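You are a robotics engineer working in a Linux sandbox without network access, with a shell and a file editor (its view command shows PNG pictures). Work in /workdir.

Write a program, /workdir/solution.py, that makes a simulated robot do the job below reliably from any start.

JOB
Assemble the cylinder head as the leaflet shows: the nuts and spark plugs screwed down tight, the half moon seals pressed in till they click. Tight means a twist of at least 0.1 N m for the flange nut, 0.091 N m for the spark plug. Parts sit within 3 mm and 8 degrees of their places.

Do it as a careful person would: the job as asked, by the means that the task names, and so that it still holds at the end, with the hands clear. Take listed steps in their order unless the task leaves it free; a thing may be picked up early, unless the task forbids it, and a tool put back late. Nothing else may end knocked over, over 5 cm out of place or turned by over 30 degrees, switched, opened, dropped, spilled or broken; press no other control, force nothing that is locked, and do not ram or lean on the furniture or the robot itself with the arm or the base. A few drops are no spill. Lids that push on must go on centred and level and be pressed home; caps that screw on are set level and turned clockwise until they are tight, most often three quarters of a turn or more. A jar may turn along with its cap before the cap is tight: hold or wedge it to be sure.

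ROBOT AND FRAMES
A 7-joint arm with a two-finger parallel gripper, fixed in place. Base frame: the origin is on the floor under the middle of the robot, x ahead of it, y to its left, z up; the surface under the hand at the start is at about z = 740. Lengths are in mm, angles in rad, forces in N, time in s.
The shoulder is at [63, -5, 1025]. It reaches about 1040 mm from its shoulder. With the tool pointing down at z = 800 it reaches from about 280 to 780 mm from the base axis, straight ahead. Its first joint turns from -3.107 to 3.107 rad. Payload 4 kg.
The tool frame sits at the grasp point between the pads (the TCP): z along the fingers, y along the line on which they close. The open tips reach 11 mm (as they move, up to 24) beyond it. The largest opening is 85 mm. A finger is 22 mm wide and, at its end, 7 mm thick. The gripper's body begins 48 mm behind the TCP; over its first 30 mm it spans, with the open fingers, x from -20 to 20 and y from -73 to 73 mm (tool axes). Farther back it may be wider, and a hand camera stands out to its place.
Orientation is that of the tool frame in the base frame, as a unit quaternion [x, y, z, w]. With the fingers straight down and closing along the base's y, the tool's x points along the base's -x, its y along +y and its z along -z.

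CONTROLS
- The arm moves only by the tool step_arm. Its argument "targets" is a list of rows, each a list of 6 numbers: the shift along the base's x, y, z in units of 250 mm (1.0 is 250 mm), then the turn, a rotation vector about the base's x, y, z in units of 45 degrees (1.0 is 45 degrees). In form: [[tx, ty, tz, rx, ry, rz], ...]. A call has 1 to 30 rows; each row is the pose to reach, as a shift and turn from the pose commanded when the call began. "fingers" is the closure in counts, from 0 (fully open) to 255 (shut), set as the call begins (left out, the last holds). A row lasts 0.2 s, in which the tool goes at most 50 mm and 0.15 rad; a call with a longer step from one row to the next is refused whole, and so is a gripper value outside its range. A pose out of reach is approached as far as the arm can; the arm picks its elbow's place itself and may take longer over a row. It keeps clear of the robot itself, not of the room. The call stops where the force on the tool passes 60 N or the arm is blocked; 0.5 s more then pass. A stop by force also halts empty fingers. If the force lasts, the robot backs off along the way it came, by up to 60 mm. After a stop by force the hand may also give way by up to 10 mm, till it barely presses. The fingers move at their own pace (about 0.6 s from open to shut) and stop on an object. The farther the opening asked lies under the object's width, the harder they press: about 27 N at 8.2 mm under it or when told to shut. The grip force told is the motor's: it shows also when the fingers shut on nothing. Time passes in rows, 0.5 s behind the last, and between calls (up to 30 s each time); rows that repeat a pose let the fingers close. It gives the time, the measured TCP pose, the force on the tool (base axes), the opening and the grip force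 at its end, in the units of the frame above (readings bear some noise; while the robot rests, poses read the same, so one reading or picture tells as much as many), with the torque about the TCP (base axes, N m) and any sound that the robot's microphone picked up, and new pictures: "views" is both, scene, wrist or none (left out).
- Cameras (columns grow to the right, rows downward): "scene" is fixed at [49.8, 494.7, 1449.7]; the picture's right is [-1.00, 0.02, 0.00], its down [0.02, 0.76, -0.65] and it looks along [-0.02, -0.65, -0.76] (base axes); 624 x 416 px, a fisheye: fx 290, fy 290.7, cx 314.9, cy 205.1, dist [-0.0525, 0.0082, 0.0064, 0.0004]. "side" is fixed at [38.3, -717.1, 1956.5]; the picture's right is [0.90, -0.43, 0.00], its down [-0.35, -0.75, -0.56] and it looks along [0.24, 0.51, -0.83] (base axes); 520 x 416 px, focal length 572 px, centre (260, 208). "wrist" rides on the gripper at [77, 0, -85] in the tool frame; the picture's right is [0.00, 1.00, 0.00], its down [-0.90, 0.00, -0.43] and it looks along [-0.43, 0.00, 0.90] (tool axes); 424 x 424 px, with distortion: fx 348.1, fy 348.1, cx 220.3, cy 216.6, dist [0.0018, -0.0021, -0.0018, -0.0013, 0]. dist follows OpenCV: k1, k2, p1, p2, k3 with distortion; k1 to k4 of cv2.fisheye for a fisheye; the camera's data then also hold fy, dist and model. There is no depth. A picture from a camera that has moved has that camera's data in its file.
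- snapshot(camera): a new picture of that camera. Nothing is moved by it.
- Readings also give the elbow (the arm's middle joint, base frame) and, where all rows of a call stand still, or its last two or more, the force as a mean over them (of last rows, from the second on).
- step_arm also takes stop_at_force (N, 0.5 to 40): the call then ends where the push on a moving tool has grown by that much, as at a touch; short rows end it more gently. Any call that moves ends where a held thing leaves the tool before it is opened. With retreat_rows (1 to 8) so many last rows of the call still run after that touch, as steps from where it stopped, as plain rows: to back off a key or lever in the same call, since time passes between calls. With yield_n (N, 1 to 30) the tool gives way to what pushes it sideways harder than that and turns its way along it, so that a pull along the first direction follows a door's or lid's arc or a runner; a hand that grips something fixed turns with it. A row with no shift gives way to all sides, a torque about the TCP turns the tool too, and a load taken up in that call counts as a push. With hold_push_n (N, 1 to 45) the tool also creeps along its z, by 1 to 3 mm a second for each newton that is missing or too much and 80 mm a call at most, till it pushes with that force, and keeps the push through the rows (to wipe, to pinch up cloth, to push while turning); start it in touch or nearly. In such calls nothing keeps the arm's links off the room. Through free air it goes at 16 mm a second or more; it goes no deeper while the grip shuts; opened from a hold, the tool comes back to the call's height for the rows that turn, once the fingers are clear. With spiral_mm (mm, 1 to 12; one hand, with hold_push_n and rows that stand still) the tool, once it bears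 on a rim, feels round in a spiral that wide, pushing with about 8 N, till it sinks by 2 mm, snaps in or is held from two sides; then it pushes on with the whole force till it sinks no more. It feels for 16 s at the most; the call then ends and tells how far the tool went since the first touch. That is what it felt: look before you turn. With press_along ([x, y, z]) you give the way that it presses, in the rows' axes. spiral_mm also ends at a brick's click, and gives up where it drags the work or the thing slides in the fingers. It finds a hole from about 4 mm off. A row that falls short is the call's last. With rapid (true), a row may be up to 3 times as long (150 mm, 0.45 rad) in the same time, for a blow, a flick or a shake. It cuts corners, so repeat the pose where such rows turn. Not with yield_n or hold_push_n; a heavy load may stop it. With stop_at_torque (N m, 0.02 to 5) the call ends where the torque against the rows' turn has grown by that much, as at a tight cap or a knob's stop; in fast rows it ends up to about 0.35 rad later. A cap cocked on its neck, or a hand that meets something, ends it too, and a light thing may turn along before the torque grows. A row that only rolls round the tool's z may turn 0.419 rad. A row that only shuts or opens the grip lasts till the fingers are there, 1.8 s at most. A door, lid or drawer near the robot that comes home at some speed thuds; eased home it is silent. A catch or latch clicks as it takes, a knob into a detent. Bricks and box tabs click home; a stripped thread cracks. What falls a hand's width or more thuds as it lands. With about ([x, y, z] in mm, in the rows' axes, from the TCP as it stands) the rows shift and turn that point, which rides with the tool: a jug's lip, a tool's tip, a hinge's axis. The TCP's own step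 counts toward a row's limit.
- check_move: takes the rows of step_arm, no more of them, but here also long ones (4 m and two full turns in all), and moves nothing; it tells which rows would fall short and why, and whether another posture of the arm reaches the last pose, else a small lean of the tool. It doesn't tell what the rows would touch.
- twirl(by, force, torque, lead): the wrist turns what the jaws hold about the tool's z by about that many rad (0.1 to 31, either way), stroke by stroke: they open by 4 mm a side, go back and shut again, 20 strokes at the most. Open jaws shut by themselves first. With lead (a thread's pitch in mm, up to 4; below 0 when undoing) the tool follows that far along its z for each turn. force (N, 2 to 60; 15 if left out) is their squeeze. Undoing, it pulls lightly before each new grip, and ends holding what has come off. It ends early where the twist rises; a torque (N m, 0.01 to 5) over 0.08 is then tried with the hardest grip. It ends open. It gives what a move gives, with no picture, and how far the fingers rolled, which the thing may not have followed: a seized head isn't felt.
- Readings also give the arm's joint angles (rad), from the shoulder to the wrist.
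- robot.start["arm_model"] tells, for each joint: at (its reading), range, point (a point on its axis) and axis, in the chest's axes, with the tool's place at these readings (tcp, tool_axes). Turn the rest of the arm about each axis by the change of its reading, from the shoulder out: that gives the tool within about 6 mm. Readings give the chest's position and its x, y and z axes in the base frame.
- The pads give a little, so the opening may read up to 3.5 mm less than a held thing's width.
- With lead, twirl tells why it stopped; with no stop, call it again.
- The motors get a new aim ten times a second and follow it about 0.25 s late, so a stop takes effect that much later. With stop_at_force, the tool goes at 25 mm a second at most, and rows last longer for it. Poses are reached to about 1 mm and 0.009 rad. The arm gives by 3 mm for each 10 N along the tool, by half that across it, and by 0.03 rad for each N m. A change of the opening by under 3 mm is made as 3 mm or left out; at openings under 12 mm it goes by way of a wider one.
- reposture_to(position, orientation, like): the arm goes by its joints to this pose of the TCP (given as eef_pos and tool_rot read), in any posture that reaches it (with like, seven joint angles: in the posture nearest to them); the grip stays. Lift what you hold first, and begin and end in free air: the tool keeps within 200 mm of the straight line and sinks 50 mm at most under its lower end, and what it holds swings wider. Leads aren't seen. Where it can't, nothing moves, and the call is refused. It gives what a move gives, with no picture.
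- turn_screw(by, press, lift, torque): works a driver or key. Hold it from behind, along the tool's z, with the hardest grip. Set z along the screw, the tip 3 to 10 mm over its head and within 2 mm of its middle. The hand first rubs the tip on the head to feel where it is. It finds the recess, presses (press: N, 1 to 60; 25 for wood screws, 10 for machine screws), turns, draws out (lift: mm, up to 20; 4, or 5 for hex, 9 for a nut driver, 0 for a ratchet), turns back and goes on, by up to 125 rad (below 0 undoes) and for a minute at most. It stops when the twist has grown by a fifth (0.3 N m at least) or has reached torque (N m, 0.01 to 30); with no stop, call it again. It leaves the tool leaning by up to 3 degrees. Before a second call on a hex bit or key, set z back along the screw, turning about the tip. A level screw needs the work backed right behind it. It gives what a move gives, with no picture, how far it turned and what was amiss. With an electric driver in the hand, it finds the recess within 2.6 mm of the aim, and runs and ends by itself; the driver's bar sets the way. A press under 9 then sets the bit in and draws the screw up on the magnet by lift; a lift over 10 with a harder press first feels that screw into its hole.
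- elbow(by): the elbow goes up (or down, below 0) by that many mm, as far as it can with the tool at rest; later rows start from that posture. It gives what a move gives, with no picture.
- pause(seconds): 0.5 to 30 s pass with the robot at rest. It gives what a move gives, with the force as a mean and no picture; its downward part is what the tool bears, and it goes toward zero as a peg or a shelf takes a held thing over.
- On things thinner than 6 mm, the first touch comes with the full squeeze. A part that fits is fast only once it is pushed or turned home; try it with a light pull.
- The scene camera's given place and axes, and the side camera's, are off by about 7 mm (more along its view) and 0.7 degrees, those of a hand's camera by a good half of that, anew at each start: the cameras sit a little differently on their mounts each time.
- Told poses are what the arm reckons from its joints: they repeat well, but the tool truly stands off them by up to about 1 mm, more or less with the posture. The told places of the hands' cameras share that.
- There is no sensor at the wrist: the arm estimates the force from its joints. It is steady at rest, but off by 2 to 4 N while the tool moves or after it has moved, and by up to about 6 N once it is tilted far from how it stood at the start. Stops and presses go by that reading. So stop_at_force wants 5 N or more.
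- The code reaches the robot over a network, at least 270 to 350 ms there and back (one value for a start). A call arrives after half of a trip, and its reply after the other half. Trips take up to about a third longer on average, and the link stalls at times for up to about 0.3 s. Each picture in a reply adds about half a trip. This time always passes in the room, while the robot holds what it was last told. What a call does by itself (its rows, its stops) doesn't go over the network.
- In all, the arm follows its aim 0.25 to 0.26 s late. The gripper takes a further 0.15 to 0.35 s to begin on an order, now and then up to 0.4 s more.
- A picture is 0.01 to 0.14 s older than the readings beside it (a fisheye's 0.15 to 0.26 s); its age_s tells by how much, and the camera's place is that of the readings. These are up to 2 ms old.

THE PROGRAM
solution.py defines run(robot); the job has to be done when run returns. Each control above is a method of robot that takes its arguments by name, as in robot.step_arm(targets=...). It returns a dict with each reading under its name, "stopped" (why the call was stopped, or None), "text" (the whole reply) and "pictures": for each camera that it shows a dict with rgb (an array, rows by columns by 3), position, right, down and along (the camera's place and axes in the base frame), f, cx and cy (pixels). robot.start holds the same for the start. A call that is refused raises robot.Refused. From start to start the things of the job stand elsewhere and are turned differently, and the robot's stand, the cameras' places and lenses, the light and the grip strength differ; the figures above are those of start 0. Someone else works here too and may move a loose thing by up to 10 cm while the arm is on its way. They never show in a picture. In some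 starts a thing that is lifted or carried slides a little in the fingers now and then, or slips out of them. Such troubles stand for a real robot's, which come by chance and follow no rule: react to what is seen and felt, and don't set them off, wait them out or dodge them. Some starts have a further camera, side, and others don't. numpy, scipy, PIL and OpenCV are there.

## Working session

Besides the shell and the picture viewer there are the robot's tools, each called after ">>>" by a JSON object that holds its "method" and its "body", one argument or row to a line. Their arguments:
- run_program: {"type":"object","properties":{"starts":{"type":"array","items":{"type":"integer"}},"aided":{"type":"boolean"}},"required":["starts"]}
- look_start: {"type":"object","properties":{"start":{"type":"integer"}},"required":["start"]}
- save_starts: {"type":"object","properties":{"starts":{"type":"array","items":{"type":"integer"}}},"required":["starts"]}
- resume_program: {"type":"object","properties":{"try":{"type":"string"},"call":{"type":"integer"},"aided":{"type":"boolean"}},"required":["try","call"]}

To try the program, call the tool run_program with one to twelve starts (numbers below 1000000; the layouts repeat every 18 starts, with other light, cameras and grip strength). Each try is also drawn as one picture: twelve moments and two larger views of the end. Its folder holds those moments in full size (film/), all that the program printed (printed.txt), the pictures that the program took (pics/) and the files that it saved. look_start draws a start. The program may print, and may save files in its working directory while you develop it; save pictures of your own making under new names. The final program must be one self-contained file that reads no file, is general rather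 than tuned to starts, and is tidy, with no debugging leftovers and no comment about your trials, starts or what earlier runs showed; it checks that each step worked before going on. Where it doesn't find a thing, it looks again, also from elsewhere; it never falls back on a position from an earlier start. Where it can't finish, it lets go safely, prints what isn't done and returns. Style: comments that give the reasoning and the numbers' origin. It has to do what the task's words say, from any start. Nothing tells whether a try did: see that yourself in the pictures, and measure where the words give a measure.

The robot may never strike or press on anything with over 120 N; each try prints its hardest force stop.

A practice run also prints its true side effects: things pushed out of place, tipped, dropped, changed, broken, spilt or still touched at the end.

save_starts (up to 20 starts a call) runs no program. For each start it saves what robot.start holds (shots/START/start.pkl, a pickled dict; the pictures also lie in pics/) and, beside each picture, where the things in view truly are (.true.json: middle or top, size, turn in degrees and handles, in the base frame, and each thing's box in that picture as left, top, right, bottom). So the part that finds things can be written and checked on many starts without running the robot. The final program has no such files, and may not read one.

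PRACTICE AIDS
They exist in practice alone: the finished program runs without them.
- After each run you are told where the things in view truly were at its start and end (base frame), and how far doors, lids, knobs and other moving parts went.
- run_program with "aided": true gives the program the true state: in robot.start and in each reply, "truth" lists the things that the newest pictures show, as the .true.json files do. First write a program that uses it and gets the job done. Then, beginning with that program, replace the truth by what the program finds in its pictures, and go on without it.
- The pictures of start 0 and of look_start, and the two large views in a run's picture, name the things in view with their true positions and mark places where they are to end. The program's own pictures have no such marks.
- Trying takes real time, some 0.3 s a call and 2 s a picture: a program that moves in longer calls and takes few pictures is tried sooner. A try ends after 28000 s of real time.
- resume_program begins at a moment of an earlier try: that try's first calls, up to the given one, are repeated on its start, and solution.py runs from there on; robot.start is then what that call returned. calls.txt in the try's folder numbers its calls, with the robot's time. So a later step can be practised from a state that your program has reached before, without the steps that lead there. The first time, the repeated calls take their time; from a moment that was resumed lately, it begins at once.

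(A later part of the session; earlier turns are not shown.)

View /workdir/runs/038_start37/film.png

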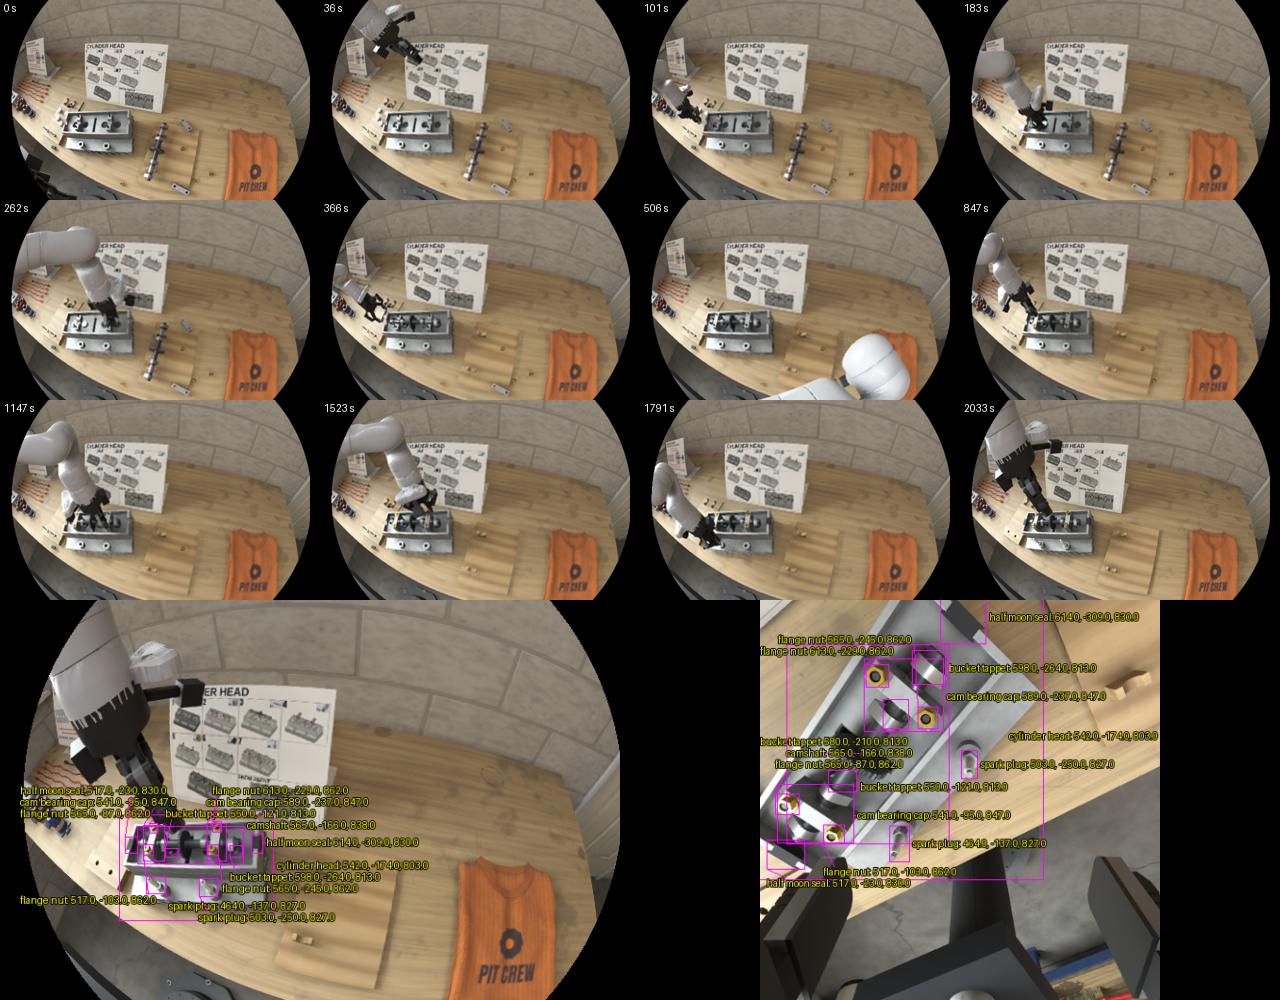

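```bash
cd /workdir; for r in 32 33 37 49; do echo == $r; grep -B4 -A6 '^!! Trying' runs/038_start$r/log.txt | cut -c1-260; done
```

```text
== 32
#140 463s jaws<pick<fetch 1 {'fingers': 252} [373.5  -0.4  12.7] F [-1.3 -0.  -0.5] w 12.8 PIC mean force: [-1.05, 0.66, -0.63]
   in_hand (0.0s cpu): [-0.1 -0.2 -0.1 -0.  -0.1 -0. ] m0.79 TRUE d=[0.7 0.7 0.5] yaw 48.0 tilt 0
#141 465s pick<fetch 3  [373.5  -0.5  42.5] F [-0.  -0.1 -1.8] w 12.8 
#142 468s go<carry_to<set_in 23  [224.8  -9.2 154.4] F [-0.5 -0.1 -0.4] w 0.0 PIC heard: thud stopped in row 11: the held thing left the tool
!! Trying again: the flange nut slipped out of the jaws.
#143 469s recover 3  [224.3  -9.7 184.5] F [ 0.5 -0.5 -1.7] w 0.0 
#144 471s go<look<search_near 4 {'fingers': 0} [266.8  37.4 225.4] F [-1.8 -0.7 -0.6] w 84.8 PIC
#145 475s go<look<search_near 17 {'fingers': 0} [164.7   3.7 226.2] F [-0.4 -0.5 -1.1] w 84.8 PIC
   scan (0.3s cpu): flange nut [611.6 268.4 754.4  -2.3   0.5  33.7] m0.62 TRUE d=[ 0.4  1.6 -0.4] yaw 61.0 tilt 0
   seek (0.3s cpu): True
#146 480s go<look<look_closely 18 {'fingers': 0} [ 292.9 -102.2   84.2] F [-1.   0.1 -1.6] w 84.8 PIC
== 33
   in_hand (0.0s cpu): [-1.   0.   0.7  0.2 -1.2  0. ] m0.71 TRUE d=[ 0.3 -0.3  0.5] yaw -71.0 tilt 1
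#139 473s pick<fetch 3  [375.2 211.4  36.9] F [-0.2 -1.7 -0.7] w 12.8 
   putting_down (0.1s cpu): [265.3 509.1 778.8 180.  -24.  -22.3]
#140 480s go<put_down<fetch 30  [-251.9   -1.9  158.9] F [ 0.6 -1.7  0.5] w 0.0  heard: thud stopped in row 29: the held thing left the tool
!! Trying again: the flange nut slipped out of the jaws.
#141 481s recover 2  [-263.    -6.6  186.8] F [-0.2 -2.  -0.7] w 0.0 
#142 483s go<look<search_near 6 {'fingers': 0} [-187.5   -1.3  216.9] F [-0.4  0.1  1.2] w 84.8 PIC
#143 488s go<look<search_near 17 {'fingers': 0} [-296.6   54.   216.8] F [ 0.8  0.1 -0.5] w 84.8 PIC
   scan (0.4s cpu): flange nut [272.2 420.4 746.7  91.7  -5.9 -99.4] m0.60 TRUE d=[ 0.8 -0.4  0.3] yaw 87.0 tilt 96
   seek (0.4s cpu): True
#144 493s go<look<look_closely 18 {'fingers': 0} [297.7  63.9  77.8] F [ 0.1 -0.3 -1.2] w 84.8 PIC
== 37
       now tappet [580.1  74.9 760.7   0.   -0.   -0.1] m0.65 TRUE d=[-0.1  0.1  0.3] yaw -90.0 tilt 0
   direct (0.0s cpu): (array([  0. ,  -0. ,  26.9, 180. ,   0. ,  15. ]), 38)
#33 134s go<reach_for<pick 11 {'fingers': 141} [-222.4   91.9   70.1] F [-0.9  0.  -0.6] w 38.1 PIC
      fit reach_for tappet n1 d=[ 0.2  0.  -0.  -0.  -0.  -0.1] m0.01 seen95
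!! Trying again: the tappet is no longer where it was.
#34 135s recover 3  [-222.9   91.3  100.5] F [-0.7 -1.  -1.4] w 38.1 
#35 137s go<look<look_closely 3 {'fingers': 0} [-277.    70.3   96.9] F [ 1.2 -1.2 -0.5] w 85.1 PIC
#36 142s go<look<look_closely 17 {'fingers': 0} [-289.3   60.8   97.5] F [-0.  -0.7 -1.5] w 85.1 PIC
   scan (1.1s cpu): tappet [499.1  54.8 761.1   0.3  -0.1   4.1] m0.68 TRUE d=[-0.1  0.2 -0.1] yaw -78.0 tilt 0
   review (2.4s cpu): was tappet [534.3 119.8 760.9  -0.2  -0.7   2.1] m0.68 TRUE d=[-0.3  0.2  0.1] yaw -21.0 tilt 0 
       now tappet [534.1 120.  760.7   0.   -0.  -17.4] m0.64 TRUE d=[-0.1  0.   0.3] yaw -21.0 tilt 0
--
#111 386s jaws<pick<fetch 1 {'fingers': 88} [-230.9   68.4   11.9] F [0.9 0.3 0.3] w 68.0 PIC mean force: [0.4, -0.42, 0.23]
   in_hand (0.0s cpu): [-0.3  0.1  1.1  0.1  1.  -0.1] m0.72 TRUE d=[ 0. -0. -0.] yaw -81.0 tilt 0
#112 388s pick<fetch 3  [-231.6   68.    40.9] F [ 0.9 -2.1 -2.2] w 66.1 
#113 389s go<carry_to<set_in 26  [-231.5   68.6   45.7] F [ 1.2 -2.1 -1.3] w 56.0  stopped in row 1: the held thing left the tool
!! Trying again: the bearing cap slipped out of the jaws.
#114 390s recover 2  [-231.2   68.4   75.5] F [ 0.3 -1.5 -2.1] w 56.0 
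#115 394s go<look<search_near 15 {'fingers': 0} [-228.   141.9  224.3] F [ 1.1 -1.2  0. ] w 85.1 PIC
#116 398s go<look<search_near 17 {'fingers': 0} [-170.1   28.6  224.3] F [-1.  -1.2 -0.4] w 85.1 PIC
   scan (1.1s cpu): bearing cap [555.5  76.  756.9  -0.1   0.9  98.5] m0.77 TRUE d=[-0.5  0.   1.1] yaw -81.0 tilt 0
   seek (1.1s cpu): True
#117 404s go<look<look_closely 18 {'fingers': 0} [-226.9   84.   110.9] F [ 0.2 -0.3 -1.6] w 85.1 PIC
--
   in_hand (0.0s cpu): [ 0.   0.1 -0.3  0.4  0.6  0.2] m0.66 TRUE d=[-0.2 -0.  -1. ] yaw -14.0 tilt 96
#198 994s pick<fetch 3  [ 388.5 -233.2   32.7] F [-0.7 -1.1 -2.3] w 14.8 
   putting_down (0.5s cpu): [549.9 256.4 766.3 180.  -60.  -63.8]
#199 1002s go<put_down<fetch 30  [-241.9   12.9  163.3] F [-3.7 -0.7 -2.2] w 0.0  heard: thud stopped in row 30: the held thing left the tool
!! Trying again: the flange nut slipped out of the jaws.
#200 1003s recover 2  [-266.    14.3  181.8] F [-2.1  1.8 -6.6] w 0.0 
#201 1006s go<look<search_near 11 {'fingers': 0} [-133.     6.7  203.2] F [ 1.3 -1.8 -0.7] w 84.8 PIC
#202 1010s go<look<search_near 13 {'fingers': 0} [-246.3   85.6  224.7] F [ 0.8 -1.6 -0.9] w 84.8 PIC
   scan (7.2s cpu): half moon seal [472.3 403.5 748.6  17.1   2.1 164.7] m0.48 TRUE d=[ 160.7 -304.5    9.4] yaw 31.0 tilt 8 flange nut [543.6 124.2 756.3  99.4  -8.5  25.6] m0.71 TRUE d=[-0.6 -0.2 -0.3] yaw 29.0 tilt 96
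   seek (7.2s cpu): True
#203 1019s go<look<look_closely 6 {'fingers': 0} [-279.5   77.2   85.4] F [-1.1 -0.9 -0.8] w 84.8 PIC
== 49
#36 144s jaws<pick<fetch 1 {'fingers': 207} [-269.9   30.    23.4] F [3.4 0.4 0.6] w 27.7 PIC mean force: [0.67, -3.39, 0.48]
   in_hand (0.0s cpu): [-0.  -0.  -0.3 -0.1  0.7 -0. ] m0.61 TRUE d=[0.5 0.  0.3] yaw -95.0 tilt 0
#37 146s pick<fetch 3  [-269.7   29.6   53.2] F [ 3.9 -0.3 -0.1] w 27.2 
#38 148s go<carry_to<set_in 23  [-211.6   22.   164. ] F [0.4 0.8 0.1] w 16.0 PIC heard: thud stopped in row 9: the held thing left the tool
!! Trying again: the tappet slipped out of the jaws.
#39 150s recover 2  [-211.3   21.3  194.1] F [ 1.7  1.6 -0.7] w 16.0 
#40 152s go<look<search_near 3 {'fingers': 0} [-230.3   85.6  216. ] F [1.4 0.3 1. ] w 85.1 PIC
#41 156s go<look<search_near 13 {'fingers': 0} [-315.3   -2.9  197.7] F [3.  0.9 1.6] w 85.1 PIC
   scan (1.2s cpu): tappet [466.1 178.2 760.5   0.3  -0.4 -13.6] m0.58 TRUE d=[-0.1 -0.2  0.5] yaw -112.0 tilt 0
   seek (1.2s cpu): True
#42 161s go<look<look_closely 14 {'fingers': 0} [-237.9   23.    89.6] F [ 2.8 -0.3  0.1] w 85.1 PIC
--
#58 218s reach_for<pick<fetch 10 {'stop_at_force': 8} [-350.3  -21.    25. ] F [ 1.  -0.2  4. ] w 38.1 
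#59 219s jaws<pick<fetch 1 {'fingers': 207} [-350.2  -20.9   24.1] F [ 1.2 -0.4  3.9] w 28.0 PIC mean force: [-0.2, -1.11, 3.96]
   in_hand (0.0s cpu): [-0.  -0.  -0.7 -0.3 -0.1 -0. ] m0.64 TRUE d=[0.6 0.4 0.3] yaw -95.0 tilt 0
#60 221s pick<fetch 3  [-350.5  -20.3   53.8] F [ 0.5  0.7 -0.3] w 16.0  stopped in row 3: the held thing left the tool
!! Trying again: the tappet slipped out of the jaws.
#61 222s recover 2  [-349.9  -20.4   83.7] F [3.4 0.6 0.1] w 16.0 
#62 224s go<look<search_near 6 {'fingers': 0} [-396.8   24.3  216.3] F [ 4.3 -0.7  0.4] w 84.8 PIC
#63 228s go<look<search_near 13 {'fingers': 0} [-273.7   54.   198.3] F [2.1 1.4 0.5] w 84.8 PIC
   scan (2.1s cpu): tappet [410.9 291.2 760.4  -1.2  -0.5 -10.9] m0.62 TRUE d=[ 0.1 -0.2  0.6] yaw -93.0 tilt 0 half moon seal [ 377.7  560.3  748.3   19.8   -1.1 -107. ] m0.46 TRUE d=[ 111.3 -209.3    0.7] yaw -160.0 tilt 8 bearing cap [346.1 614.8 754.6   9.
   seek (2.1s cpu): True
#64 234s go<look<look_closely 14 {'fingers': 0} [-356.1  -23.4   88.4] F [ 2.1  0.7 -0.8] w 84.8 PIC
```

```bash
cd /workdir && cat src/f_plan.py
```

```text
# ---------------------------------------------------------------- planning

FAR = 40.0                      # gaps wider than this don't matter
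HOVER = 45.0                    # the hand comes in along its fingers from this far back
SNUG = 1.2                      # the least room for a finger: the arm is true to about 1 mm

# jaws: the ways to pinch the part, each an axis, the width along it and a point between the pads; the first is
#       the one for fitting, with the finger tips at the height tips
# turns: how many turns about its z leave the part the same
# entry: how far above its seat the part first meets the head
Handling = collections.namedtuple("Handling", "jaws tips turns entry")
HANDLING = {
    TAPPET: Handling([(Y, 28, Z * 0)], 3, 24, 12),
    CAMSHAFT: Handling([(X, 6, Z * 20)], 12, 2, 28),
    CAP: Handling([(Y, 68, Z * 0), (X, 18, Z * 2), (Z, 18, Y * 21)], -6, 2, STUD_TOP - RIM),
    NUT: Handling([(Y, 13, Z * 1)], -2, 6, 8.5),
    SEAL: Handling([(X, 15, Z * 1), (Y, 34.8, Z * 8.2), (Z, 17.4, Z * 0)], -2, 2, 18),
    PLUG: Handling([(Y, 10.6, Z * 10), (Y, 17.5, Z * -10), (Z, 69, Z * 0)], -2, 12, 12.8),
}
HOLDERS = {board: Body(board.body.pieces[1:]) for board in BOARDS}

# T is the tool's pose for the grip, g the part's pose in the tool frame once it is held; the jaws stand at
# opening before and after; cost ranks the grips.
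Grip = collections.namedtuple("Grip", "T g width opening cost")


def variants(shape):
    n = HANDLING[shape].turns
    return [turn(Z * 2 * np.pi * k / n) for k in range(n)]


def tool_at(tips, y, z, width):
    return pose(tips - z * tip_reach(width), np.column_stack([np.cross(y, z), y, z]))


def grips_at(part, T, width, cost, wider=0):
    """The grip with 5 mm of play on each side, and with 3 for tight places; none if the arm can't get there."""
    cost += strain(T)
    wider = max(wider, 3 * (part.shape is NUT))     # for its flange
    g = inv(T) @ part.T
    if part.shape is TAPPET and g[2, 2] > 0:        # either end will do for its top
        g = g @ turn(X * np.pi)
    return [Grip(T, g, width, width + wider + play, cost + extra)
            for play, extra in ((10, 0), (6, 0.8)) if cost < np.inf]


def fitting_grips(part):
    """The grips along the part's own axis. The camshaft's gear can be taken anywhere round its rim."""
    handling = HANDLING[part.shape]
    axis, width, _ = handling.jaws[0]
    upright = tool_at(Z * handling.tips, axis, -Z, width)
    leans = rad(range(-180, 180, 15)) if part.shape is CAMSHAFT else [0]
    poses = [(part.T @ S @ turn(axis * lean) @ upright, lean) for S in variants(part.shape) for lean in leans]
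    return [grip for T, lean in poses if T[2, 2] < -0.6 for grip in grips_at(part, T, width, 3 * abs(lean))]


def leaning_grips(part, askew=np.zeros(3)):
    """Grips on a part as it lies, with the hand leaning about the jaws' axis. A leaning pad reaches down only
    with one corner, so the part is also tried off the pad's middle. With askew (a rotation vector) the hand is
    turned by that much, and the jaws turn the part after it as they shut."""
    shape, grips = part.shape, []
    floor = shape.body.lowest(part.T) + (2.7 if shape is NUT else 2)        # a nut's flange is 2 mm thick
    # A plug that is held level by its ceramic swings down and slips out; its weight is in the hex.
    jaws = HANDLING[shape].jaws[int(shape is PLUG and abs(part.T[2, 2]) < 0.8):]
    for (axis, width, point), S in itertools.product(jaws, variants(shape)[::1 + (shape is TAPPET)]):
        p = apply(part.T @ S, point)
        turned = Thing(shape, pose(p) @ turn(askew) @ pose(-p) @ part.T)
        y = (turned.T @ S)[:3, :3] @ axis
        if abs(y[2]) > (0.55 if HANDLING[shape].turns < 12 else 0.27):
            continue
        sides = SIDES if axis is Z else [1]         # the variants reverse the other axes
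        if axis is Z and S[0, 0] < 1:
            continue
        for side, lean, shift in itertools.product(sides, rad(range(-56, 57, 8)), (-7, -4, 0, 4, 7)):
            z = rot(y * lean) @ unit(y * y[2] - Z)
            x = np.cross(y, z)
            corner = p[2] + shift * x[2] - 11 * abs(x[2]) - (width / 2 + 10) * abs(y[2])
            deepest = min(7, (corner - floor) / -z[2])
            for depth in np.arange(deepest, 0.5, -3.5):
                cost = 4 / (min(depth, 11 - abs(shift)) + 1) + lean ** 2 + 2 * abs(y[2]) + (axis is Z)
                grips += grips_at(turned, tool_at(p + shift * x + depth * z, side * y, z, width), width, cost,
                                  min(22, 2 * shape.body.radius - width) * norm(askew))
    return grips


def crude_grips(part):
    """Upright grips across a part from any side; the jaws turn it as they shut."""
    P, width = apply(part.T, part.shape.body.points), min(jaws[1] for jaws in HANDLING[part.shape].jaws)
    grips = []
    for y, depth, shift in itertools.product(ring(Z * 0, 1, 36), (8, 4), (-3, 0, 3)):
        span = np.ptp(P @ y)
        if span < STROKE - 12:
            T = tool_at(part.at - Z * depth + np.cross(y, Z) * shift, y, -Z, width)
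            grips += grips_at(part, T, width, 6 / depth + abs(shift) / 6, span - width)
    return grips


def clearance(things, T, width, held=None):
    """The least gap between the hand at T and the bench or the things. held is a Thing in the tool frame."""
    riders = [(fingers(min(85, round(width))), T, 0), (PALM, T, 2)]      # the palm's model is coarse
    if held:
        riders.append((held.shape.body, T @ held.T, 0))
    centres = np.array([thing.at for thing in things]).reshape(-1, 3)
    radii = np.array([thing.shape.body.radius for thing in things])
    least = FAR
    for body, A, spare in riders:
        least, back = min(least, body.lowest(A) - TABLE - spare), inv(A)
        for i in np.flatnonzero(body.gap(apply(back, centres)) - radii - spare < least):
            other, B = things[i].shape.body, back @ things[i].T
            gap = other.gap(apply(inv(B), body.points)).min()
            if gap < FAR + 20:
                least = min(least, gap - spare, body.gap(apply(B, other.points)).min() - spare)
    return least


def cheapest(options, surcharge):
    """The (cost, option) that is cheapest with its surcharge, which is slow to work out and never below 0."""
    best = np.inf, None
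    for cost, option in sorted(options, key=lambda o: o[0]):
        if cost >= best[0]:
            break
        best = min(best, (cost + surcharge(option), option), key=lambda o: o[0])
    return best


def looking(mount, target, distance, yaw, pitch):
    """The tool pose that has the target in the middle of the hand camera's picture."""
    R = heading(yaw, pitch)
    return pose(target - R @ (mount.T[:3, 3] + distance * mount.T[:3, 2]), R)


def azimuth(p):
    return np.arctan2(p[1] - SHOULDER[1], p[0] - SHOULDER[0])


class Planner:
    """Chooses views, grips and ways that the arm can reach and that touch nothing known."""

    def __init__(self, scene, mount):
        self.scene, self.mount = scene, mount
        self.taken = []             # places that turned out not to be free

    def route(self, arm, T, width, held):
        """Up, across and down, as low as is clear. Nothing overhangs, so only the way across is checked. Longer
        ways pass over the head's height wherever it is, since someone may have moved it."""
        things = self.scene.things()
        hanging = max(25, apply(held.T, held.shape.body.points)[:, 2].max()) if held else 25
        heights = [TABLE + STUD_TOP + hanging + extra for extra in (25, 60, 110, 170, 240)]
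        if norm(T[:3, 3] - arm.T[:3, 3]) < 120:
            heights[:0] = [0, max(T[2, 3], arm.T[2, 3]) + 20]
        for over in heights:
            legs = arm.legs(T, over, 30 if held else 44)
            margin = min(18, clearance(things, T, width, held) - 1) if over == 0 else 18
            if all(clearance(things, P, width, held) > margin for P in legs[1]):
                # The arm cuts a corner unless the pose there is repeated.
                return [P for leg in legs for P in leg + leg[-1:]]
        raise Trouble("there is no free way")

    def vantages(self, target, distance, width, held=None, but=(), turn_by=0.0):
        """Two tool poses from which the camera sees the target, if it can with 40 degrees between the views."""
        things = self.scene.things()
        blockers = solids(self.scene.things(but))
        P = target + box(*[(-8, 8)] * 2, [6])
        options = []
        for more, yaw, pitch in itertools.product((0, 50, 110), turn_by + rad(range(0, 360, 30)),
                                                  rad([12, 0, -15, -35, -50])):
            T = looking(self.mount, target, distance + more, yaw, pitch)
            if strain(T) < np.inf:
                options.append((strain(T) + more / 60 + 0.5 * abs(pitch), T))

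        def hindrance(T):
            eye = (T @ self.mount.T)[:3, 3]
            if clearance(things, T, width, held) < 20:
                return np.inf
            return 5 * np.any([body.hides(apply(inv(B), P), apply(inv(B), eye), 1) for body, B in blockers], 0).mean()

        _, first = cheapest(options, hindrance)
        if first is None:
            raise Trouble("there is nowhere to look from")
        sight = first[:3, :3] @ self.mount.T[:3, 2]
        _, second = cheapest([(cost + 6 * max(0, 0.7 - angle(T[:3, :3] @ self.mount.T[:3, 2], sight)), T)
                              for cost, T in options], hindrance)
        return [first, second]

    def effort(self, T, grip, but=()):
        """The cost of working the jaws at T and of the way there along the fingers; inf if that won't go."""
        things = self.scene.things(but)
        cost = max(strain(T), strain(backed(T, HOVER)), strain(shifted(T, Z * 25)))
        if cost == np.inf or any(clearance(things, T, width) < SNUG for width in (grip.opening, grip.width)):
            return np.inf
        room = min(clearance(things, backed(T, d), grip.opening) for d in (3.5, 15, 30, HOVER))
        return cost + 0.4 * max(0, 6 - room) if room > SNUG else np.inf

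    def placing(self, shape, seat, grip, but=()):
        """The cost of the best way to set a part on its seat with this grip, and the seat turned that way."""
        def effort(turned):
            return self.effort(self.scene.head.T @ turned @ inv(grip.g), grip, but)

        return cheapest([(0, seat @ S) for S in variants(shape)], effort)

    def direct(self, part, seat, usable):
        """The grip with which a part can go straight to its seat, or None. A nut has to be truly in line with the
        hand, which is sure only if it stood level."""
        if part.shape is NUT and angle(part.T[:3, 2], Z) > 0.05:
            return None

        def surcharge(grip):
            cost = self.effort(grip.T, grip, [part])
            # Grips along the part's axis are all alike at the seat.
            return cost + self.placing(part.shape, seat, grip)[0] if cost < np.inf and grip.g[2, 2] > -0.99 else cost

        return cheapest([(grip.cost, grip) for grip in fitting_grips(part) if usable(grip)], surcharge)[1]

    def restaging(self, part, usable):
        """The grip for bringing a part to a better place, and more upright if it isn't; None if there is none.
        Square grips are tried first, then ever more askew ones. A nut can be taken at any turn about its axis."""
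        def rounds():
            if part.shape is CAMSHAFT:
                yield fitting_grips(part)
                return
            spin = part.T[:3, 2] if part.shape is NUT else Z
            twists = [spin * a for a in rad([-20, -10, 10, 20] + [-30, 30] * (part.shape is NUT))]
            tilts = [rad(12) * side + Z * twist for side in ring(Z * 0, 1, 6) for twist in rad([-15, 0, 15])]
            for turns in ([Z * 0], twists, tilts):
                yield [grip for askew in turns for grip in leaning_grips(part, askew)]
            yield crude_grips(part)

        for grips in rounds():
            _, grip = cheapest([(grip.cost + self.laying(part.shape, grip)[0], grip) for grip in grips if usable(grip)],
                               lambda grip: self.effort(grip.T, grip, [part]))
            if grip:
                return grip
        return None

    def dragging(self, part):
        """For a part that is too hemmed in for the jaws: the tool pose that has the shut finger tips on its top,
        and the shortest shift that takes it to where it can be gripped. None if there is no such."""
        others = self.scene.things([part])
        top = np.array([*part.at[:2], apply(part.T, part.shape.body.points)[:, 2].max()])
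        for shift in np.vstack([ring(Z * 0, r, 12) for r in (12, 24)]):
            halfway, moved = (Thing(part.shape, shifted(part.T, k * shift + Z)) for k in (0.5, 1))
            if max(overlap(halfway, others), overlap(moved, others)) < 1:
                poses = [tool_at(top + 3 * unit(shift), y, -Z, 0) for y in ring(Z * 0, 1, 12)]
                _, T = cheapest([(strain(T), T) for T in poses], lambda T: 0 if min(
                    clearance(others, P, 0) for P in (T, shifted(T, shift), backed(T, 20))) > SNUG else np.inf)
                if T is not None and any(self.effort(grip.T, grip, [part]) < np.inf for grip in crude_grips(moved)):
                    return T, shift
        return None

    @staticmethod
    def laying(shape, grip):
        """The best lean for letting go of a part on a flat top: (cost, lean, the TCP's height over the top)."""
        leans = rad(np.arange(-60.0, 41, 2))
        ups = -np.column_stack([np.sin(leans), 0 * leans, np.cos(leans)])       # the vertical, in tool axes
        height = np.max([spare - (points @ ups.T).min(0) for points, spare in (
            (apply(grip.g, shape.body.points), 0), (fingers(round(grip.width)).points, 2.5), (PALM.points, 8))], 0)
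        tilt = np.arccos(np.clip(ups @ grip.g[:3, 2], -1, 1))
        if shape is PLUG:       # on its 12 mm thread it stands only if it is let go upright
            tilt[tilt > 0.15] = np.pi / 2
        costs = 5 * tilt + 0.15 * (height + ups @ grip.g[:3, 3]) + leans ** 2
        i = costs.argmin()
        return costs[i], leans[i], height[i]

    def free_spots(self):
        """Flat, bare places in easy reach, well away from the bench's edge and from all things: (cost, point)."""
        scene, plan = self.scene, self.scene.plan
        cells, bare = plan.cells[::6, ::6].reshape(-1, 2), plan.bare[::6, ::6].ravel()
        P = np.c_[cells, np.full(len(cells), TABLE + 12)]
        room = np.min([HOLDERS.get(thing.shape, thing.shape.body).gap(apply(inv(thing.T), P))
                       for thing in scene.things()], 0)
        r, inside, away = norm(cells - SHOULDER[:2], axis=1), plan.inside(cells), norm(P - scene.head.at, axis=1)
        costs = (np.maximum(0, abs(r - 470) - 70) / 60 + np.maximum(0, 110 - inside) / 40
                 + np.maximum(0, 70 - room) / 15 + 2 * (1 - bare) + (away / 300) ** 2)
        spots = []
        for i in np.flatnonzero((room > 35) & (inside > 50) & (bare > 0.55) & (r > 300) & (r < 640) & (away < 520)):
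            heights = scene.supports(P[i], 38)
            if len(heights) == 1 and all(norm(cells[i] - p[:2]) > 60 for p in self.taken):
                spots.append((costs[i], np.array([*cells[i], heights[0]])))
        return sorted(spots, key=lambda spot: spot[0])[:25]

    def putting_down(self, shape, grip):
        """The tool pose in which to let go of a held part. If it won't come to stand upright, it is turned so that
        the hand can right it next by leaning sideways, where the arm has most play, and towards free room."""
        _, lean, height = self.laying(shape, grip)
        things, held, options = self.scene.things(), Thing(shape, grip.g), []
        lying = heading(0, lean)[2] @ grip.g[:3, 2] < 0.8
        for (cost, spot), yaw in itertools.product(self.free_spots(), rad(range(0, 360, 30))):
            R = heading(yaw + azimuth(spot), lean)
            T = pose(spot + Z * height - (R @ grip.g[:3, 3]) * [1, 1, 0], R)
            options.append((cost + strain(T) + 3 * lying * abs(R @ grip.g[:3, 2] @ rot(Z * azimuth(spot))[:, 0]), T))

        def surcharge(T):
            if clearance(things, shifted(T, Z * 6), grip.width, held) < 4:
                return np.inf
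            part = T @ grip.g
            top = np.arctan2(part[1, 2], part[0, 2])
            cramped = lying and clearance(things, pose(part[:3, 3] + Z * 40, heading(top, rad(-50))), STROKE) < 5
            return self.effort(T, grip) + 3 * cramped

        return cheapest(options, surcharge)[1]
```

```bash
cd /workdir && for r in runs/03[678]_start*; do grep -H -B1 "putting_down" $r/log.txt | grep -v '^--' | paste - - | sed -E 's/.*(03._start[0-9]+).*pick<fetch 3 +(\[[^]]*\]).*putting_down[^:]*: (.*)/\1 \2 -> \3/' | cut -c1-150; done
```

```text
036_start18 [ 168.7 -178.    38.2] -> [ 560.7  -95.8  764.2 -180.   -58.  -103.2]
036_start20 [183.5 246.1  43.7] -> [314.3 391.4 768.7 180.   -8.  116.6]
036_start20 [385.3 267.   34.3] -> [314.2 391.5 768.5 180.   -8.  116.6]
036_start20 [-408.2  -89.2   36.3] -> [315.2 388.  769.2 180.  -16.   -3.4]
036_start21 [-208.4  -17.4   37.7] -> [ 557.2 -119.8  771.4  180.    30.   -73.2]
036_start23 [-227.4  158.6   39.9] -> [ 372.5 -439.9  773.3  180.   -60.    37.5]
036_start23 [-273.9 -200.5   39.7] -> [ 488.3 -243.2  771.3  180.    16.   -59.1]
036_start24 [326.6  85.2  42.4] -> [268.7 509.6 777.7 180.   -8.   67.7]
036_start24 [394.6  86.2  40.2] -> [271.8 506.4 778.6 180.  -24.  157.7]
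036_start27 [-117.6 -173.8   36. ] -> [461.1 292.8 778.  180.   16.   36.1]
036_start28 [350.9 235.2  38.4] -> [286.5 486.7 773.6 180.  -60.  -25.6]
036_start28 [-296.7   16.4   44.8] -> [623.6 277.3 761.1 180.  -60.  -64.7]
036_start29 [ -16.9 -164.5   33.6] -> [608.1  76.6 776.9 180.    0.    8. ]
037_start24 [328.3  85.6  44.2] -> [268.7 509.6 778.2 180.   -8.   67.7]
037_start24 [395.1  85.3  39.8] -> [264.4 509.5 778.3 180.  -24.  -22.3]
037_start24 [-384.7  145.3   34.4] -> [265.4 501.6 777.4 180.   -8.   67.7]
037_start27 [ -24.7 -165.9   35.5] -> [456.1 289.1 778.5 180.    8.   36.1]
037_start27 [-202.9  -77.4   46.5] -> [463.5 292.4 785.8 180.   32.    6.1]
037_start27 [-81.4  96.3  40.7] -> [462.5 293.9 782.6 180.    8.   36.1]
037_start28 [352.  235.3  38.5] -> [286.3 486.7 773.1 180.  -60.  -25.6]
037_start28 [-296.8   17.5   44.6] -> [623.4 277.8 760.7 180.  -60.  -64.7]
037_start28 [ 79.3 127.3  34.9] -> [317.8 463.3 777.5 180.    0.   60.9]
037_start29 [ -17.6 -162.9   34.4] -> [607.6  76.5 777.9 180.    0.    8. ]
037_start29 [-191.3  -64.6   36.2] -> [234.8 535.2 775.  180.  -54.  -19.1]
037_start30 [ 435.3 -111.9   35.3] -> [148.7 536.2 777.5 180.    0.   80.6]
037_start30 [-337.8  149.4   34.5] -> [579.  128.2 777.8 180.  -36.  -76.6]
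037_start31 [-404.6   65.5   39.9] -> [439.8 222.2 781.9 180.    0.   30.3]
037_start31 [-195.1   76.3   43.8] -> [441.7 223.3 785.9 180.    0.   30.3]
038_start32 [480.1 -11.8  35.1] -> [196.3 557.2 778.7 180.   -8.   76.3]
038_start32 [ 248.7 -267.4   38.7] -> [562.4 166.5 777.7 180.   40.  -40.9]
038_start32 [-374.3  -22.9   49.8] -> [583.7 124.9 783.3 180.  -10.   13.4]
038_start33 [409.7 -75.9  34.9] -> [209.4 559.1 770.2 180.  -60.  -16.1]
038_start33 [375.2 211.4  36.9] -> [265.3 509.1 778.8 180.  -24.  -22.3]
038_start33 [-200.   -55.4   37.4] -> [656.5 102.5 773.3 180.  -60.  101.8]
038_start35 [461.8 -10.3  33.2] -> [509.7 -17.4 760.9 180.   -8.   57.4]
038_start35 [410.   69.   42.7] -> [510.  -41.2 768.3 180.   -8.   54.4]
038_start35 [-392.5   68.8   39.7] -> [601.3  95.2 765.9 180.  -50.  -82. ]
038_start37 [387.3  10.   44.7] -> [ 556.2   74.5  772.3 -180.   -24.   -81.3]
038_start37 [ 458.  -212.8   35.9] -> [556.6  75.3 778.1 180.  -16.  -51.3]
038_start37 [ 388.5 -233.2   32.7] -> [549.9 256.4 766.3 180.  -60.  -63.8]
038_start37 [-287.7   72.    49.1] -> [545.2 266.  764.3 180.  -60.  -63.8]
038_start37 [355.6 -86.1  43.7] -> [560.1  76.6 777.7 180.   -8.    8.7]
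038_start37 [-269.9  -99.9   40. ] -> [561.2  76.8 782.  180.    8.    8.7]
038_start38 [384.6 268.4  34.2] -> [320.5 387.7 768.5 180.   -8.   -3.4]
038_start38 [173.5 235.3  42.5] -> [311.9 381.8 767.7 180.    0.   56.6]
038_start38 [-406.4  -90.7   34.6] -> [314.6 388.1 769.1 180.  -16.   -3.4]
038_start49 [-404.4   65.1   40.2] -> [439.5 222.1 782.  180.    0.   30.3]
038_start49 [-195.1   78.1   44.3] -> [442.4 223.7 786.  180.    0.   30.3]
```

```bash
cd /workdir; cat src/b_models.py
```

```text
# ---------------------------------------------------------------- the things
# All sizes were measured with the hand camera. Edges are rows of a point and a direction.

def line(a, b, step=2.0):
    a, b = np.array(a, float), np.array(b, float)
    n = max(1, round(norm(b - a) / step))
    return np.c_[a + (b - a) * (np.arange(n)[:, None] + 0.5) / n, np.tile(unit(b - a), (n, 1))]


def chain(corners, step=2.0, closed=False):
    corners = list(corners) + list(corners[:1]) * closed
    return np.vstack([line(a, b, step) for a, b in zip(corners, corners[1:])])


def arc(centre, r, step=2.0, u=X, v=Y, start=0.0, end=2 * np.pi):
    n = max(3, round(r * (end - start) / step))
    t = start + (end - start) * (np.arange(n)[:, None] + 0.5) / n
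    return np.c_[centre + r * (np.cos(t) * u + np.sin(t) * v), np.cos(t) * v - np.sin(t) * u]


def frame(xs, ys, z, step):
    return chain(box(xs, ys, [z])[[0, 1, 3, 2]], step, closed=True)


def hexagon(flats, low, high, step):
    """The body and the edges of a hex whose flats face the y axis."""
    bottom, top = (ring(Z * z, flats / np.sqrt(3), 6) for z in (low, high))
    edges = [chain(top, step, True)] + [line(a, b, step) for a, b in zip(bottom, top)]
    return np.vstack([bottom, top]), np.vstack(edges)


class Shape:
    """A kind of thing: its body, its sharp edges, and its round stretches (a, b, r), whose outline moves with the eye.

    rests lists the ways it can lie, each as a tilt (rotation vector) and the turn after which it looks the same
    (both in degrees); spindle is the axis about which it is roundest and the number of turns about it that
    look unlike at a glance; colour is how it stands out from the wood."""

    def __init__(self, name, pieces, edges, rounds=(), step=2.0, rests=(), spindle=(Z, 1), colour="grey"):
        self.name, self.body, self.sharp, self.colour = name, Body(pieces), np.vstack(edges), colour
        self.rests, self.spindle = [(rot(rad(tilt)), rad(period)) for tilt, period in rests], spindle
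        self.axes = np.vstack([np.zeros((0, 7))] + [
            np.insert(line(a, b, step), 6, r, axis=1) for a, b, r in rounds])

    def edges(self, eye):
        """The edges that the shape does not itself hide from the eye (all in its own frame)."""
        centre, along, r = self.axes[:, :3], self.axes[:, 3:6], self.axes[:, 6:]
        side = unit(np.cross(along, eye - centre)) * r
        E = np.vstack([self.sharp, np.c_[centre + side, along], np.c_[centre - side, along]])
        return E[~self.body.hides(E[:, :3], eye)]


SIDES = (-1, 1)
# The head's frame lies on the bench below the middle of the camshaft, x along it, the plugs' shelf on -y.
RIM, FLOOR, SHELF, BOSS_TOP, STUD_TOP = 98.0, 73.0, 44.8, 65.3, 124.5
BORES = [(x, 0.0) for x in (-103.2, -46.8, 46.8, 103.2)]
TOWERS = [(-75.0, 0.0), (75.0, 0.0)]
STUDS = [(x, y) for x, _ in TOWERS for y in (-25.0, 25.0)]
NOTCHES = [(-151.0, 0.0), (151.0, 0.0)]
BOSSES = [(-60.0, -85.9), (60.0, -85.9)]


def head_shape():
    pieces = [box((-158, 158), (-103.5, 56.5), (0, SHELF)), box((-155, 155), (-52.6, 52.6), (0, FLOOR))]
    edges = [chain([(-158, -53, SHELF), (-158, -103.5, SHELF), (158, -103.5, SHELF), (158, -53, SHELF)], 7),
             frame((-4, 4), (-31.7, 31.7), FLOOR, 4)]
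    for s in SIDES:
        pieces += [box((-155, 155), (s * 46.2, s * 52.6), (FLOOR, RIM)),
                   box((s * 146.8, s * 155), (-52, 52), (FLOOR, RIM - 14.2)),
                   box((s * 66, s * 84), (-34, 34), (FLOOR, RIM - 10.3))]
        for x, y in ((155.1, 52.6), (146.8, 46.2)):
            edges += [chain([(-x, s * 14.2, RIM), (-x, s * y, RIM), (x, s * y, RIM), (x, s * 14.2, RIM)], 7),
                      arc((s * x, 0, RIM), 14.2, 5, Y, -Z, 0, np.pi)]
        edges += [arc((s * x, 0, RIM), 10.3, 5, Y, -Z, 0, np.pi) for x in (66, 84)]
        for k in SIDES:
            pieces += [box((s * 146.8, s * 155), (k * 14.2, k * 52), (FLOOR, RIM)),
                       box((s * 66, s * 84), (k * 10.3, k * 34), (FLOOR, RIM))]
            edges.append(frame((s * 66, s * 84), (k * 10.3, k * 34), RIM, 4.5))
    pieces += [drum((*p, RIM), (*p, STUD_TOP), 4, 6) for p in STUDS]
    pieces += [drum((*p, SHELF), (*p, BOSS_TOP), 14.1, 8) for p in BOSSES]
    edges += [arc((*p, FLOOR), 14.5, 3.5) for p in BORES] + [arc((*p, STUD_TOP), 3.6, 3) for p in STUDS]
    edges += [arc((*p, BOSS_TOP), r, 3.5) for p in BOSSES for r in (6.1, 14.1)]
    return Shape("cylinder head", pieces, edges, [((*p, RIM), (*p, STUD_TOP), 3.8) for p in STUDS], 5)


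# Each part's frame lies at the middle of its bounds, with z up as it is fitted.
def tappet_shape():
    rims = [(Z * s * z, r) for s in SIDES for z, r in ((12, 13.1), (11, 14))]       # both ends are chamfered alike
    return Shape("tappet", [drum(Z * -11.7, Z * 11.7, 14, 16)], [arc(*rim, 2.5) for rim in rims],
                 [(Z * -11, Z * 11, 14)], 5, rests=[(X * 0, 1), (X * 90, 180)])


def camshaft_shape():
    def lobe(x, nose):
        """A base circle of 13 mm and a nose of 5 mm, 14 mm apart; their tangents meet them at 0.96 rad."""
        return np.vstack([ring(X * x, 13, 12, nose, Z, 0.96, 2 * np.pi - 0.96),
                          ring(X * x + 14 * nose, 5, 5, nose, Z, -0.96, 0.96)])

    pieces, edges, rounds = [drum(X * -3, X * 3, 28.5), drum(X * -120, X * 120, 9.3, 8)], [], []
    for s in SIDES:
        edges += [arc(X * s * x, r, 4, Y, Z) for x, r in ((3, 27.5), (63, 10), (87, 10), (120, 9))]
        rounds += [(X * s * a, X * s * b, r)
                   for a, b, r in ((3, 41, 9), (53, 63, 9), (63, 87, 10), (87, 97, 9), (109, 120, 9))]
        for ends, nose in (((41, 53), Y * s), ((97, 109), -Y * s)):
            faces = [lobe(s * x, nose) for x in ends]
            pieces.append(np.vstack(faces))
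            edges += [chain(face, 4, True) for face in faces]
    return Shape("camshaft", pieces, edges, rounds, 4, spindle=(X, 1))


def cap_shape():
    pieces, edges = [box((-9, 9), (-11, 11), (1.3, 9))], [frame((-9, 9), (-34, 34), 9, 2.5)]
    for s in SIDES:
        pieces.append(box((-9, 9), (s * 10.3, s * 34), (-9, 9)))
        edges += [frame((-9, 9), (s * 10.3, s * 34), -9, 2.5), arc((s * 9, 0, -9), 10.3, 2, Y, Z, 0, np.pi)]
        edges += [arc((0, s * 25, k * 9), 4.5, 1.5) for k in SIDES]
        edges += [line((k * 9, s * 34, -9), (k * 9, s * 34, 9), 2.5) for k in SIDES]
    return Shape("bearing cap", pieces, edges, rests=[(X * 0, 180), (Y * 90, 360), (Y * 180, 180), (X * 11, 360)],
                 spindle=(Y, 16))


def nut_shape():
    hex_body, hex_edges = hexagon(13, -3.5, 5.5, 1.5)
    edges = [hex_edges, arc(Z * -5.5, 8.5, 1.5), arc(Z * -3.5, 8.5, 2.5)] + [arc(Z * s * 5.5, 4.2, 1) for s in SIDES]
    return Shape("flange nut", [hex_body, drum(Z * -5.5, Z * -3.5, 8.5)], edges, colour="brass",
                 rests=[(X * 0, 60), (X * 180, 60), (X * 100, 360), (X * 40, 360)])


def seal_shape():
    def half(xs, r):
        return np.vstack([ring((x, 0, 8.7), r, 9, Y, -Z, 0, np.pi) for x in xs])

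    pieces, edges = [half((-4.4, 4.4), 14.2)], []
    for s in SIDES:
        pieces.append(half((s * 4.4, s * 7.5), 17.4))
        outline = [(7.5, -17.4), (7.5, 17.4), (4.4, 17.4), (4.4, 14.2), (-4.4, 14.2), (-4.4, 17.4), (-7.5, 17.4)]
        edges += [chain([(s * x, s * y, 8.7) for x, y in outline], 1.5),
                  arc((s * 7.5, 0, 8.7), 17.4, 1.5, Y, -Z, 0, np.pi),
                  arc((s * 4.4, 0, 8.7), 17.4, 3, Y, -Z, 0, np.pi)]
    return Shape("half moon seal", pieces, edges, colour="black", spindle=(X, 18),
                 rests=[(X * 0, 180), (X * 180, 180), (Y * 90, 360), (X * 20, 360), (X * 40, 360), (X * 65, 360)])


def plug_shape():
    hex_body, hex_edges = hexagon(16, -16, -6, 2)
    rounds = [(Z * 27, Z * 34.5, 3), (Z * -6, Z * 25, 5.3), (Z * -34.5, Z * -21.5, 6)]
    pieces = [hex_body, drum(Z * -21.5, Z * -16, 8.3, 8)] + [drum(*r, 8) for r in rounds]
    edges = [hex_edges, arc(Z * 34.5, 3, 1.5), arc(Z * 27, 3, 1.5), arc(Z * -6, 5.3), arc(Z * -21.5, 8.3, 3),
             arc(Z * -34.5, 6, 3)]
    return Shape("spark plug", pieces, edges, rounds, rests=[(X * 0, 60), (X * 92, 360)])


HEAD, TAPPET, CAMSHAFT, CAP = head_shape(), tappet_shape(), camshaft_shape(), cap_shape()
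NUT, SEAL, PLUG = nut_shape(), seal_shape(), plug_shape()
# Bodies have no holes, so here a part may seem to reach into the head: in the bores and plug holes, round the studs.
SOCKETS = Body([drum((*p, FLOOR - 13), (*p, FLOOR + 1), 16.5) for p in BORES]
               + [drum((*p, BOSS_TOP - 14), (*p, BOSS_TOP + 1), 8) for p in BOSSES]
               + [drum((*p, RIM), (*p, STUD_TOP + 1), 5) for p in STUDS])

# The leaflet leans back from its front edge on a foot plate. The boards lie under the parts at the start:
# one with a block for the plugs and two cradles, one with two saddles for the camshaft.
LEAFLET = Shape("leaflet", [np.vstack([box((-210, 210), (-2, 191), (0, 4)), box((-210, 210), (147, 153), [266])])],
                [frame((-210, 210), (-1, 191), 3, 12),
                 chain([(-210, 0, 4), (-210, 148, 265), (210, 148, 265), (210, 0, 4)], 12)])
PLUG_BOARD = Shape("plugs' board", [box((-85, 85), (-140, 140), (0, 9)), box((-85, 85), (-140, -80), (0, 21))]
                   + [box((s * 31, s * 39), (76, 124), (0, 28)) for s in SIDES],
                   [frame((-85, 85), (-80, 140), 8, 8), frame((-85, 85), (-140, -80), 21, 8)])
CAM_BOARD = Shape("camshaft's board", [box((-140, 140), (-150, 40), (0, 9))]
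                  + [box((s * 69, s * 81), (-19, 19), (0, 41)) for s in SIDES],
                  [frame((-140, 140), (-149.5, 40), 8, 8)])

STROKE = 85.3                   # the jaws' largest opening


def tip_reach(width):
    """How far the finger tips stand beyond the TCP: 11 mm when open, up to 24 on their 57.5 mm links."""
    return np.sqrt(57.5 ** 2 - (37 - (STROKE - width) / 2) ** 2) - 33


@functools.lru_cache(maxsize=None)
def fingers(width):
    """The pads and their linkage in the tool frame, at an opening in whole mm."""
    tip, h = tip_reach(width), width / 2
    pieces = []
    for s in SIDES:
        pieces += [box((-11, 11), (s * h, s * (h + 7.5)), (tip - 38, tip)),
                   np.vstack([box((-8, 8), (s * (h + 7), s * (h + 9)), [tip - 17]),
                              box((-14, 14), (s * (h + 7), s * (h + 31)), [tip - 40])]),
                   np.vstack([box((-20, 20), (s * h, s * (h + 31)), [tip - 40]),
                              box((-20, 20), (0, s * max(h + 31, 64)), (-62, -95))])]
    return Body(pieces)


# The gripper's body, the hand camera, a box opposite it, the arm's own camera and its wrist.
PALM = Body([box((-20, 20), (-42, 42), (-48, -78)), drum(Z * -76, Z * -145, 1) * [39, 44, 1],
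             box((30, 103), (-23, 23), (-125, -76)), box((-53, -30), (-25, 25), (-130, -75)),
             box((30, 90), (-47, 47), (-175, -145)), drum(Z * -140, Z * -310, 48)])
```

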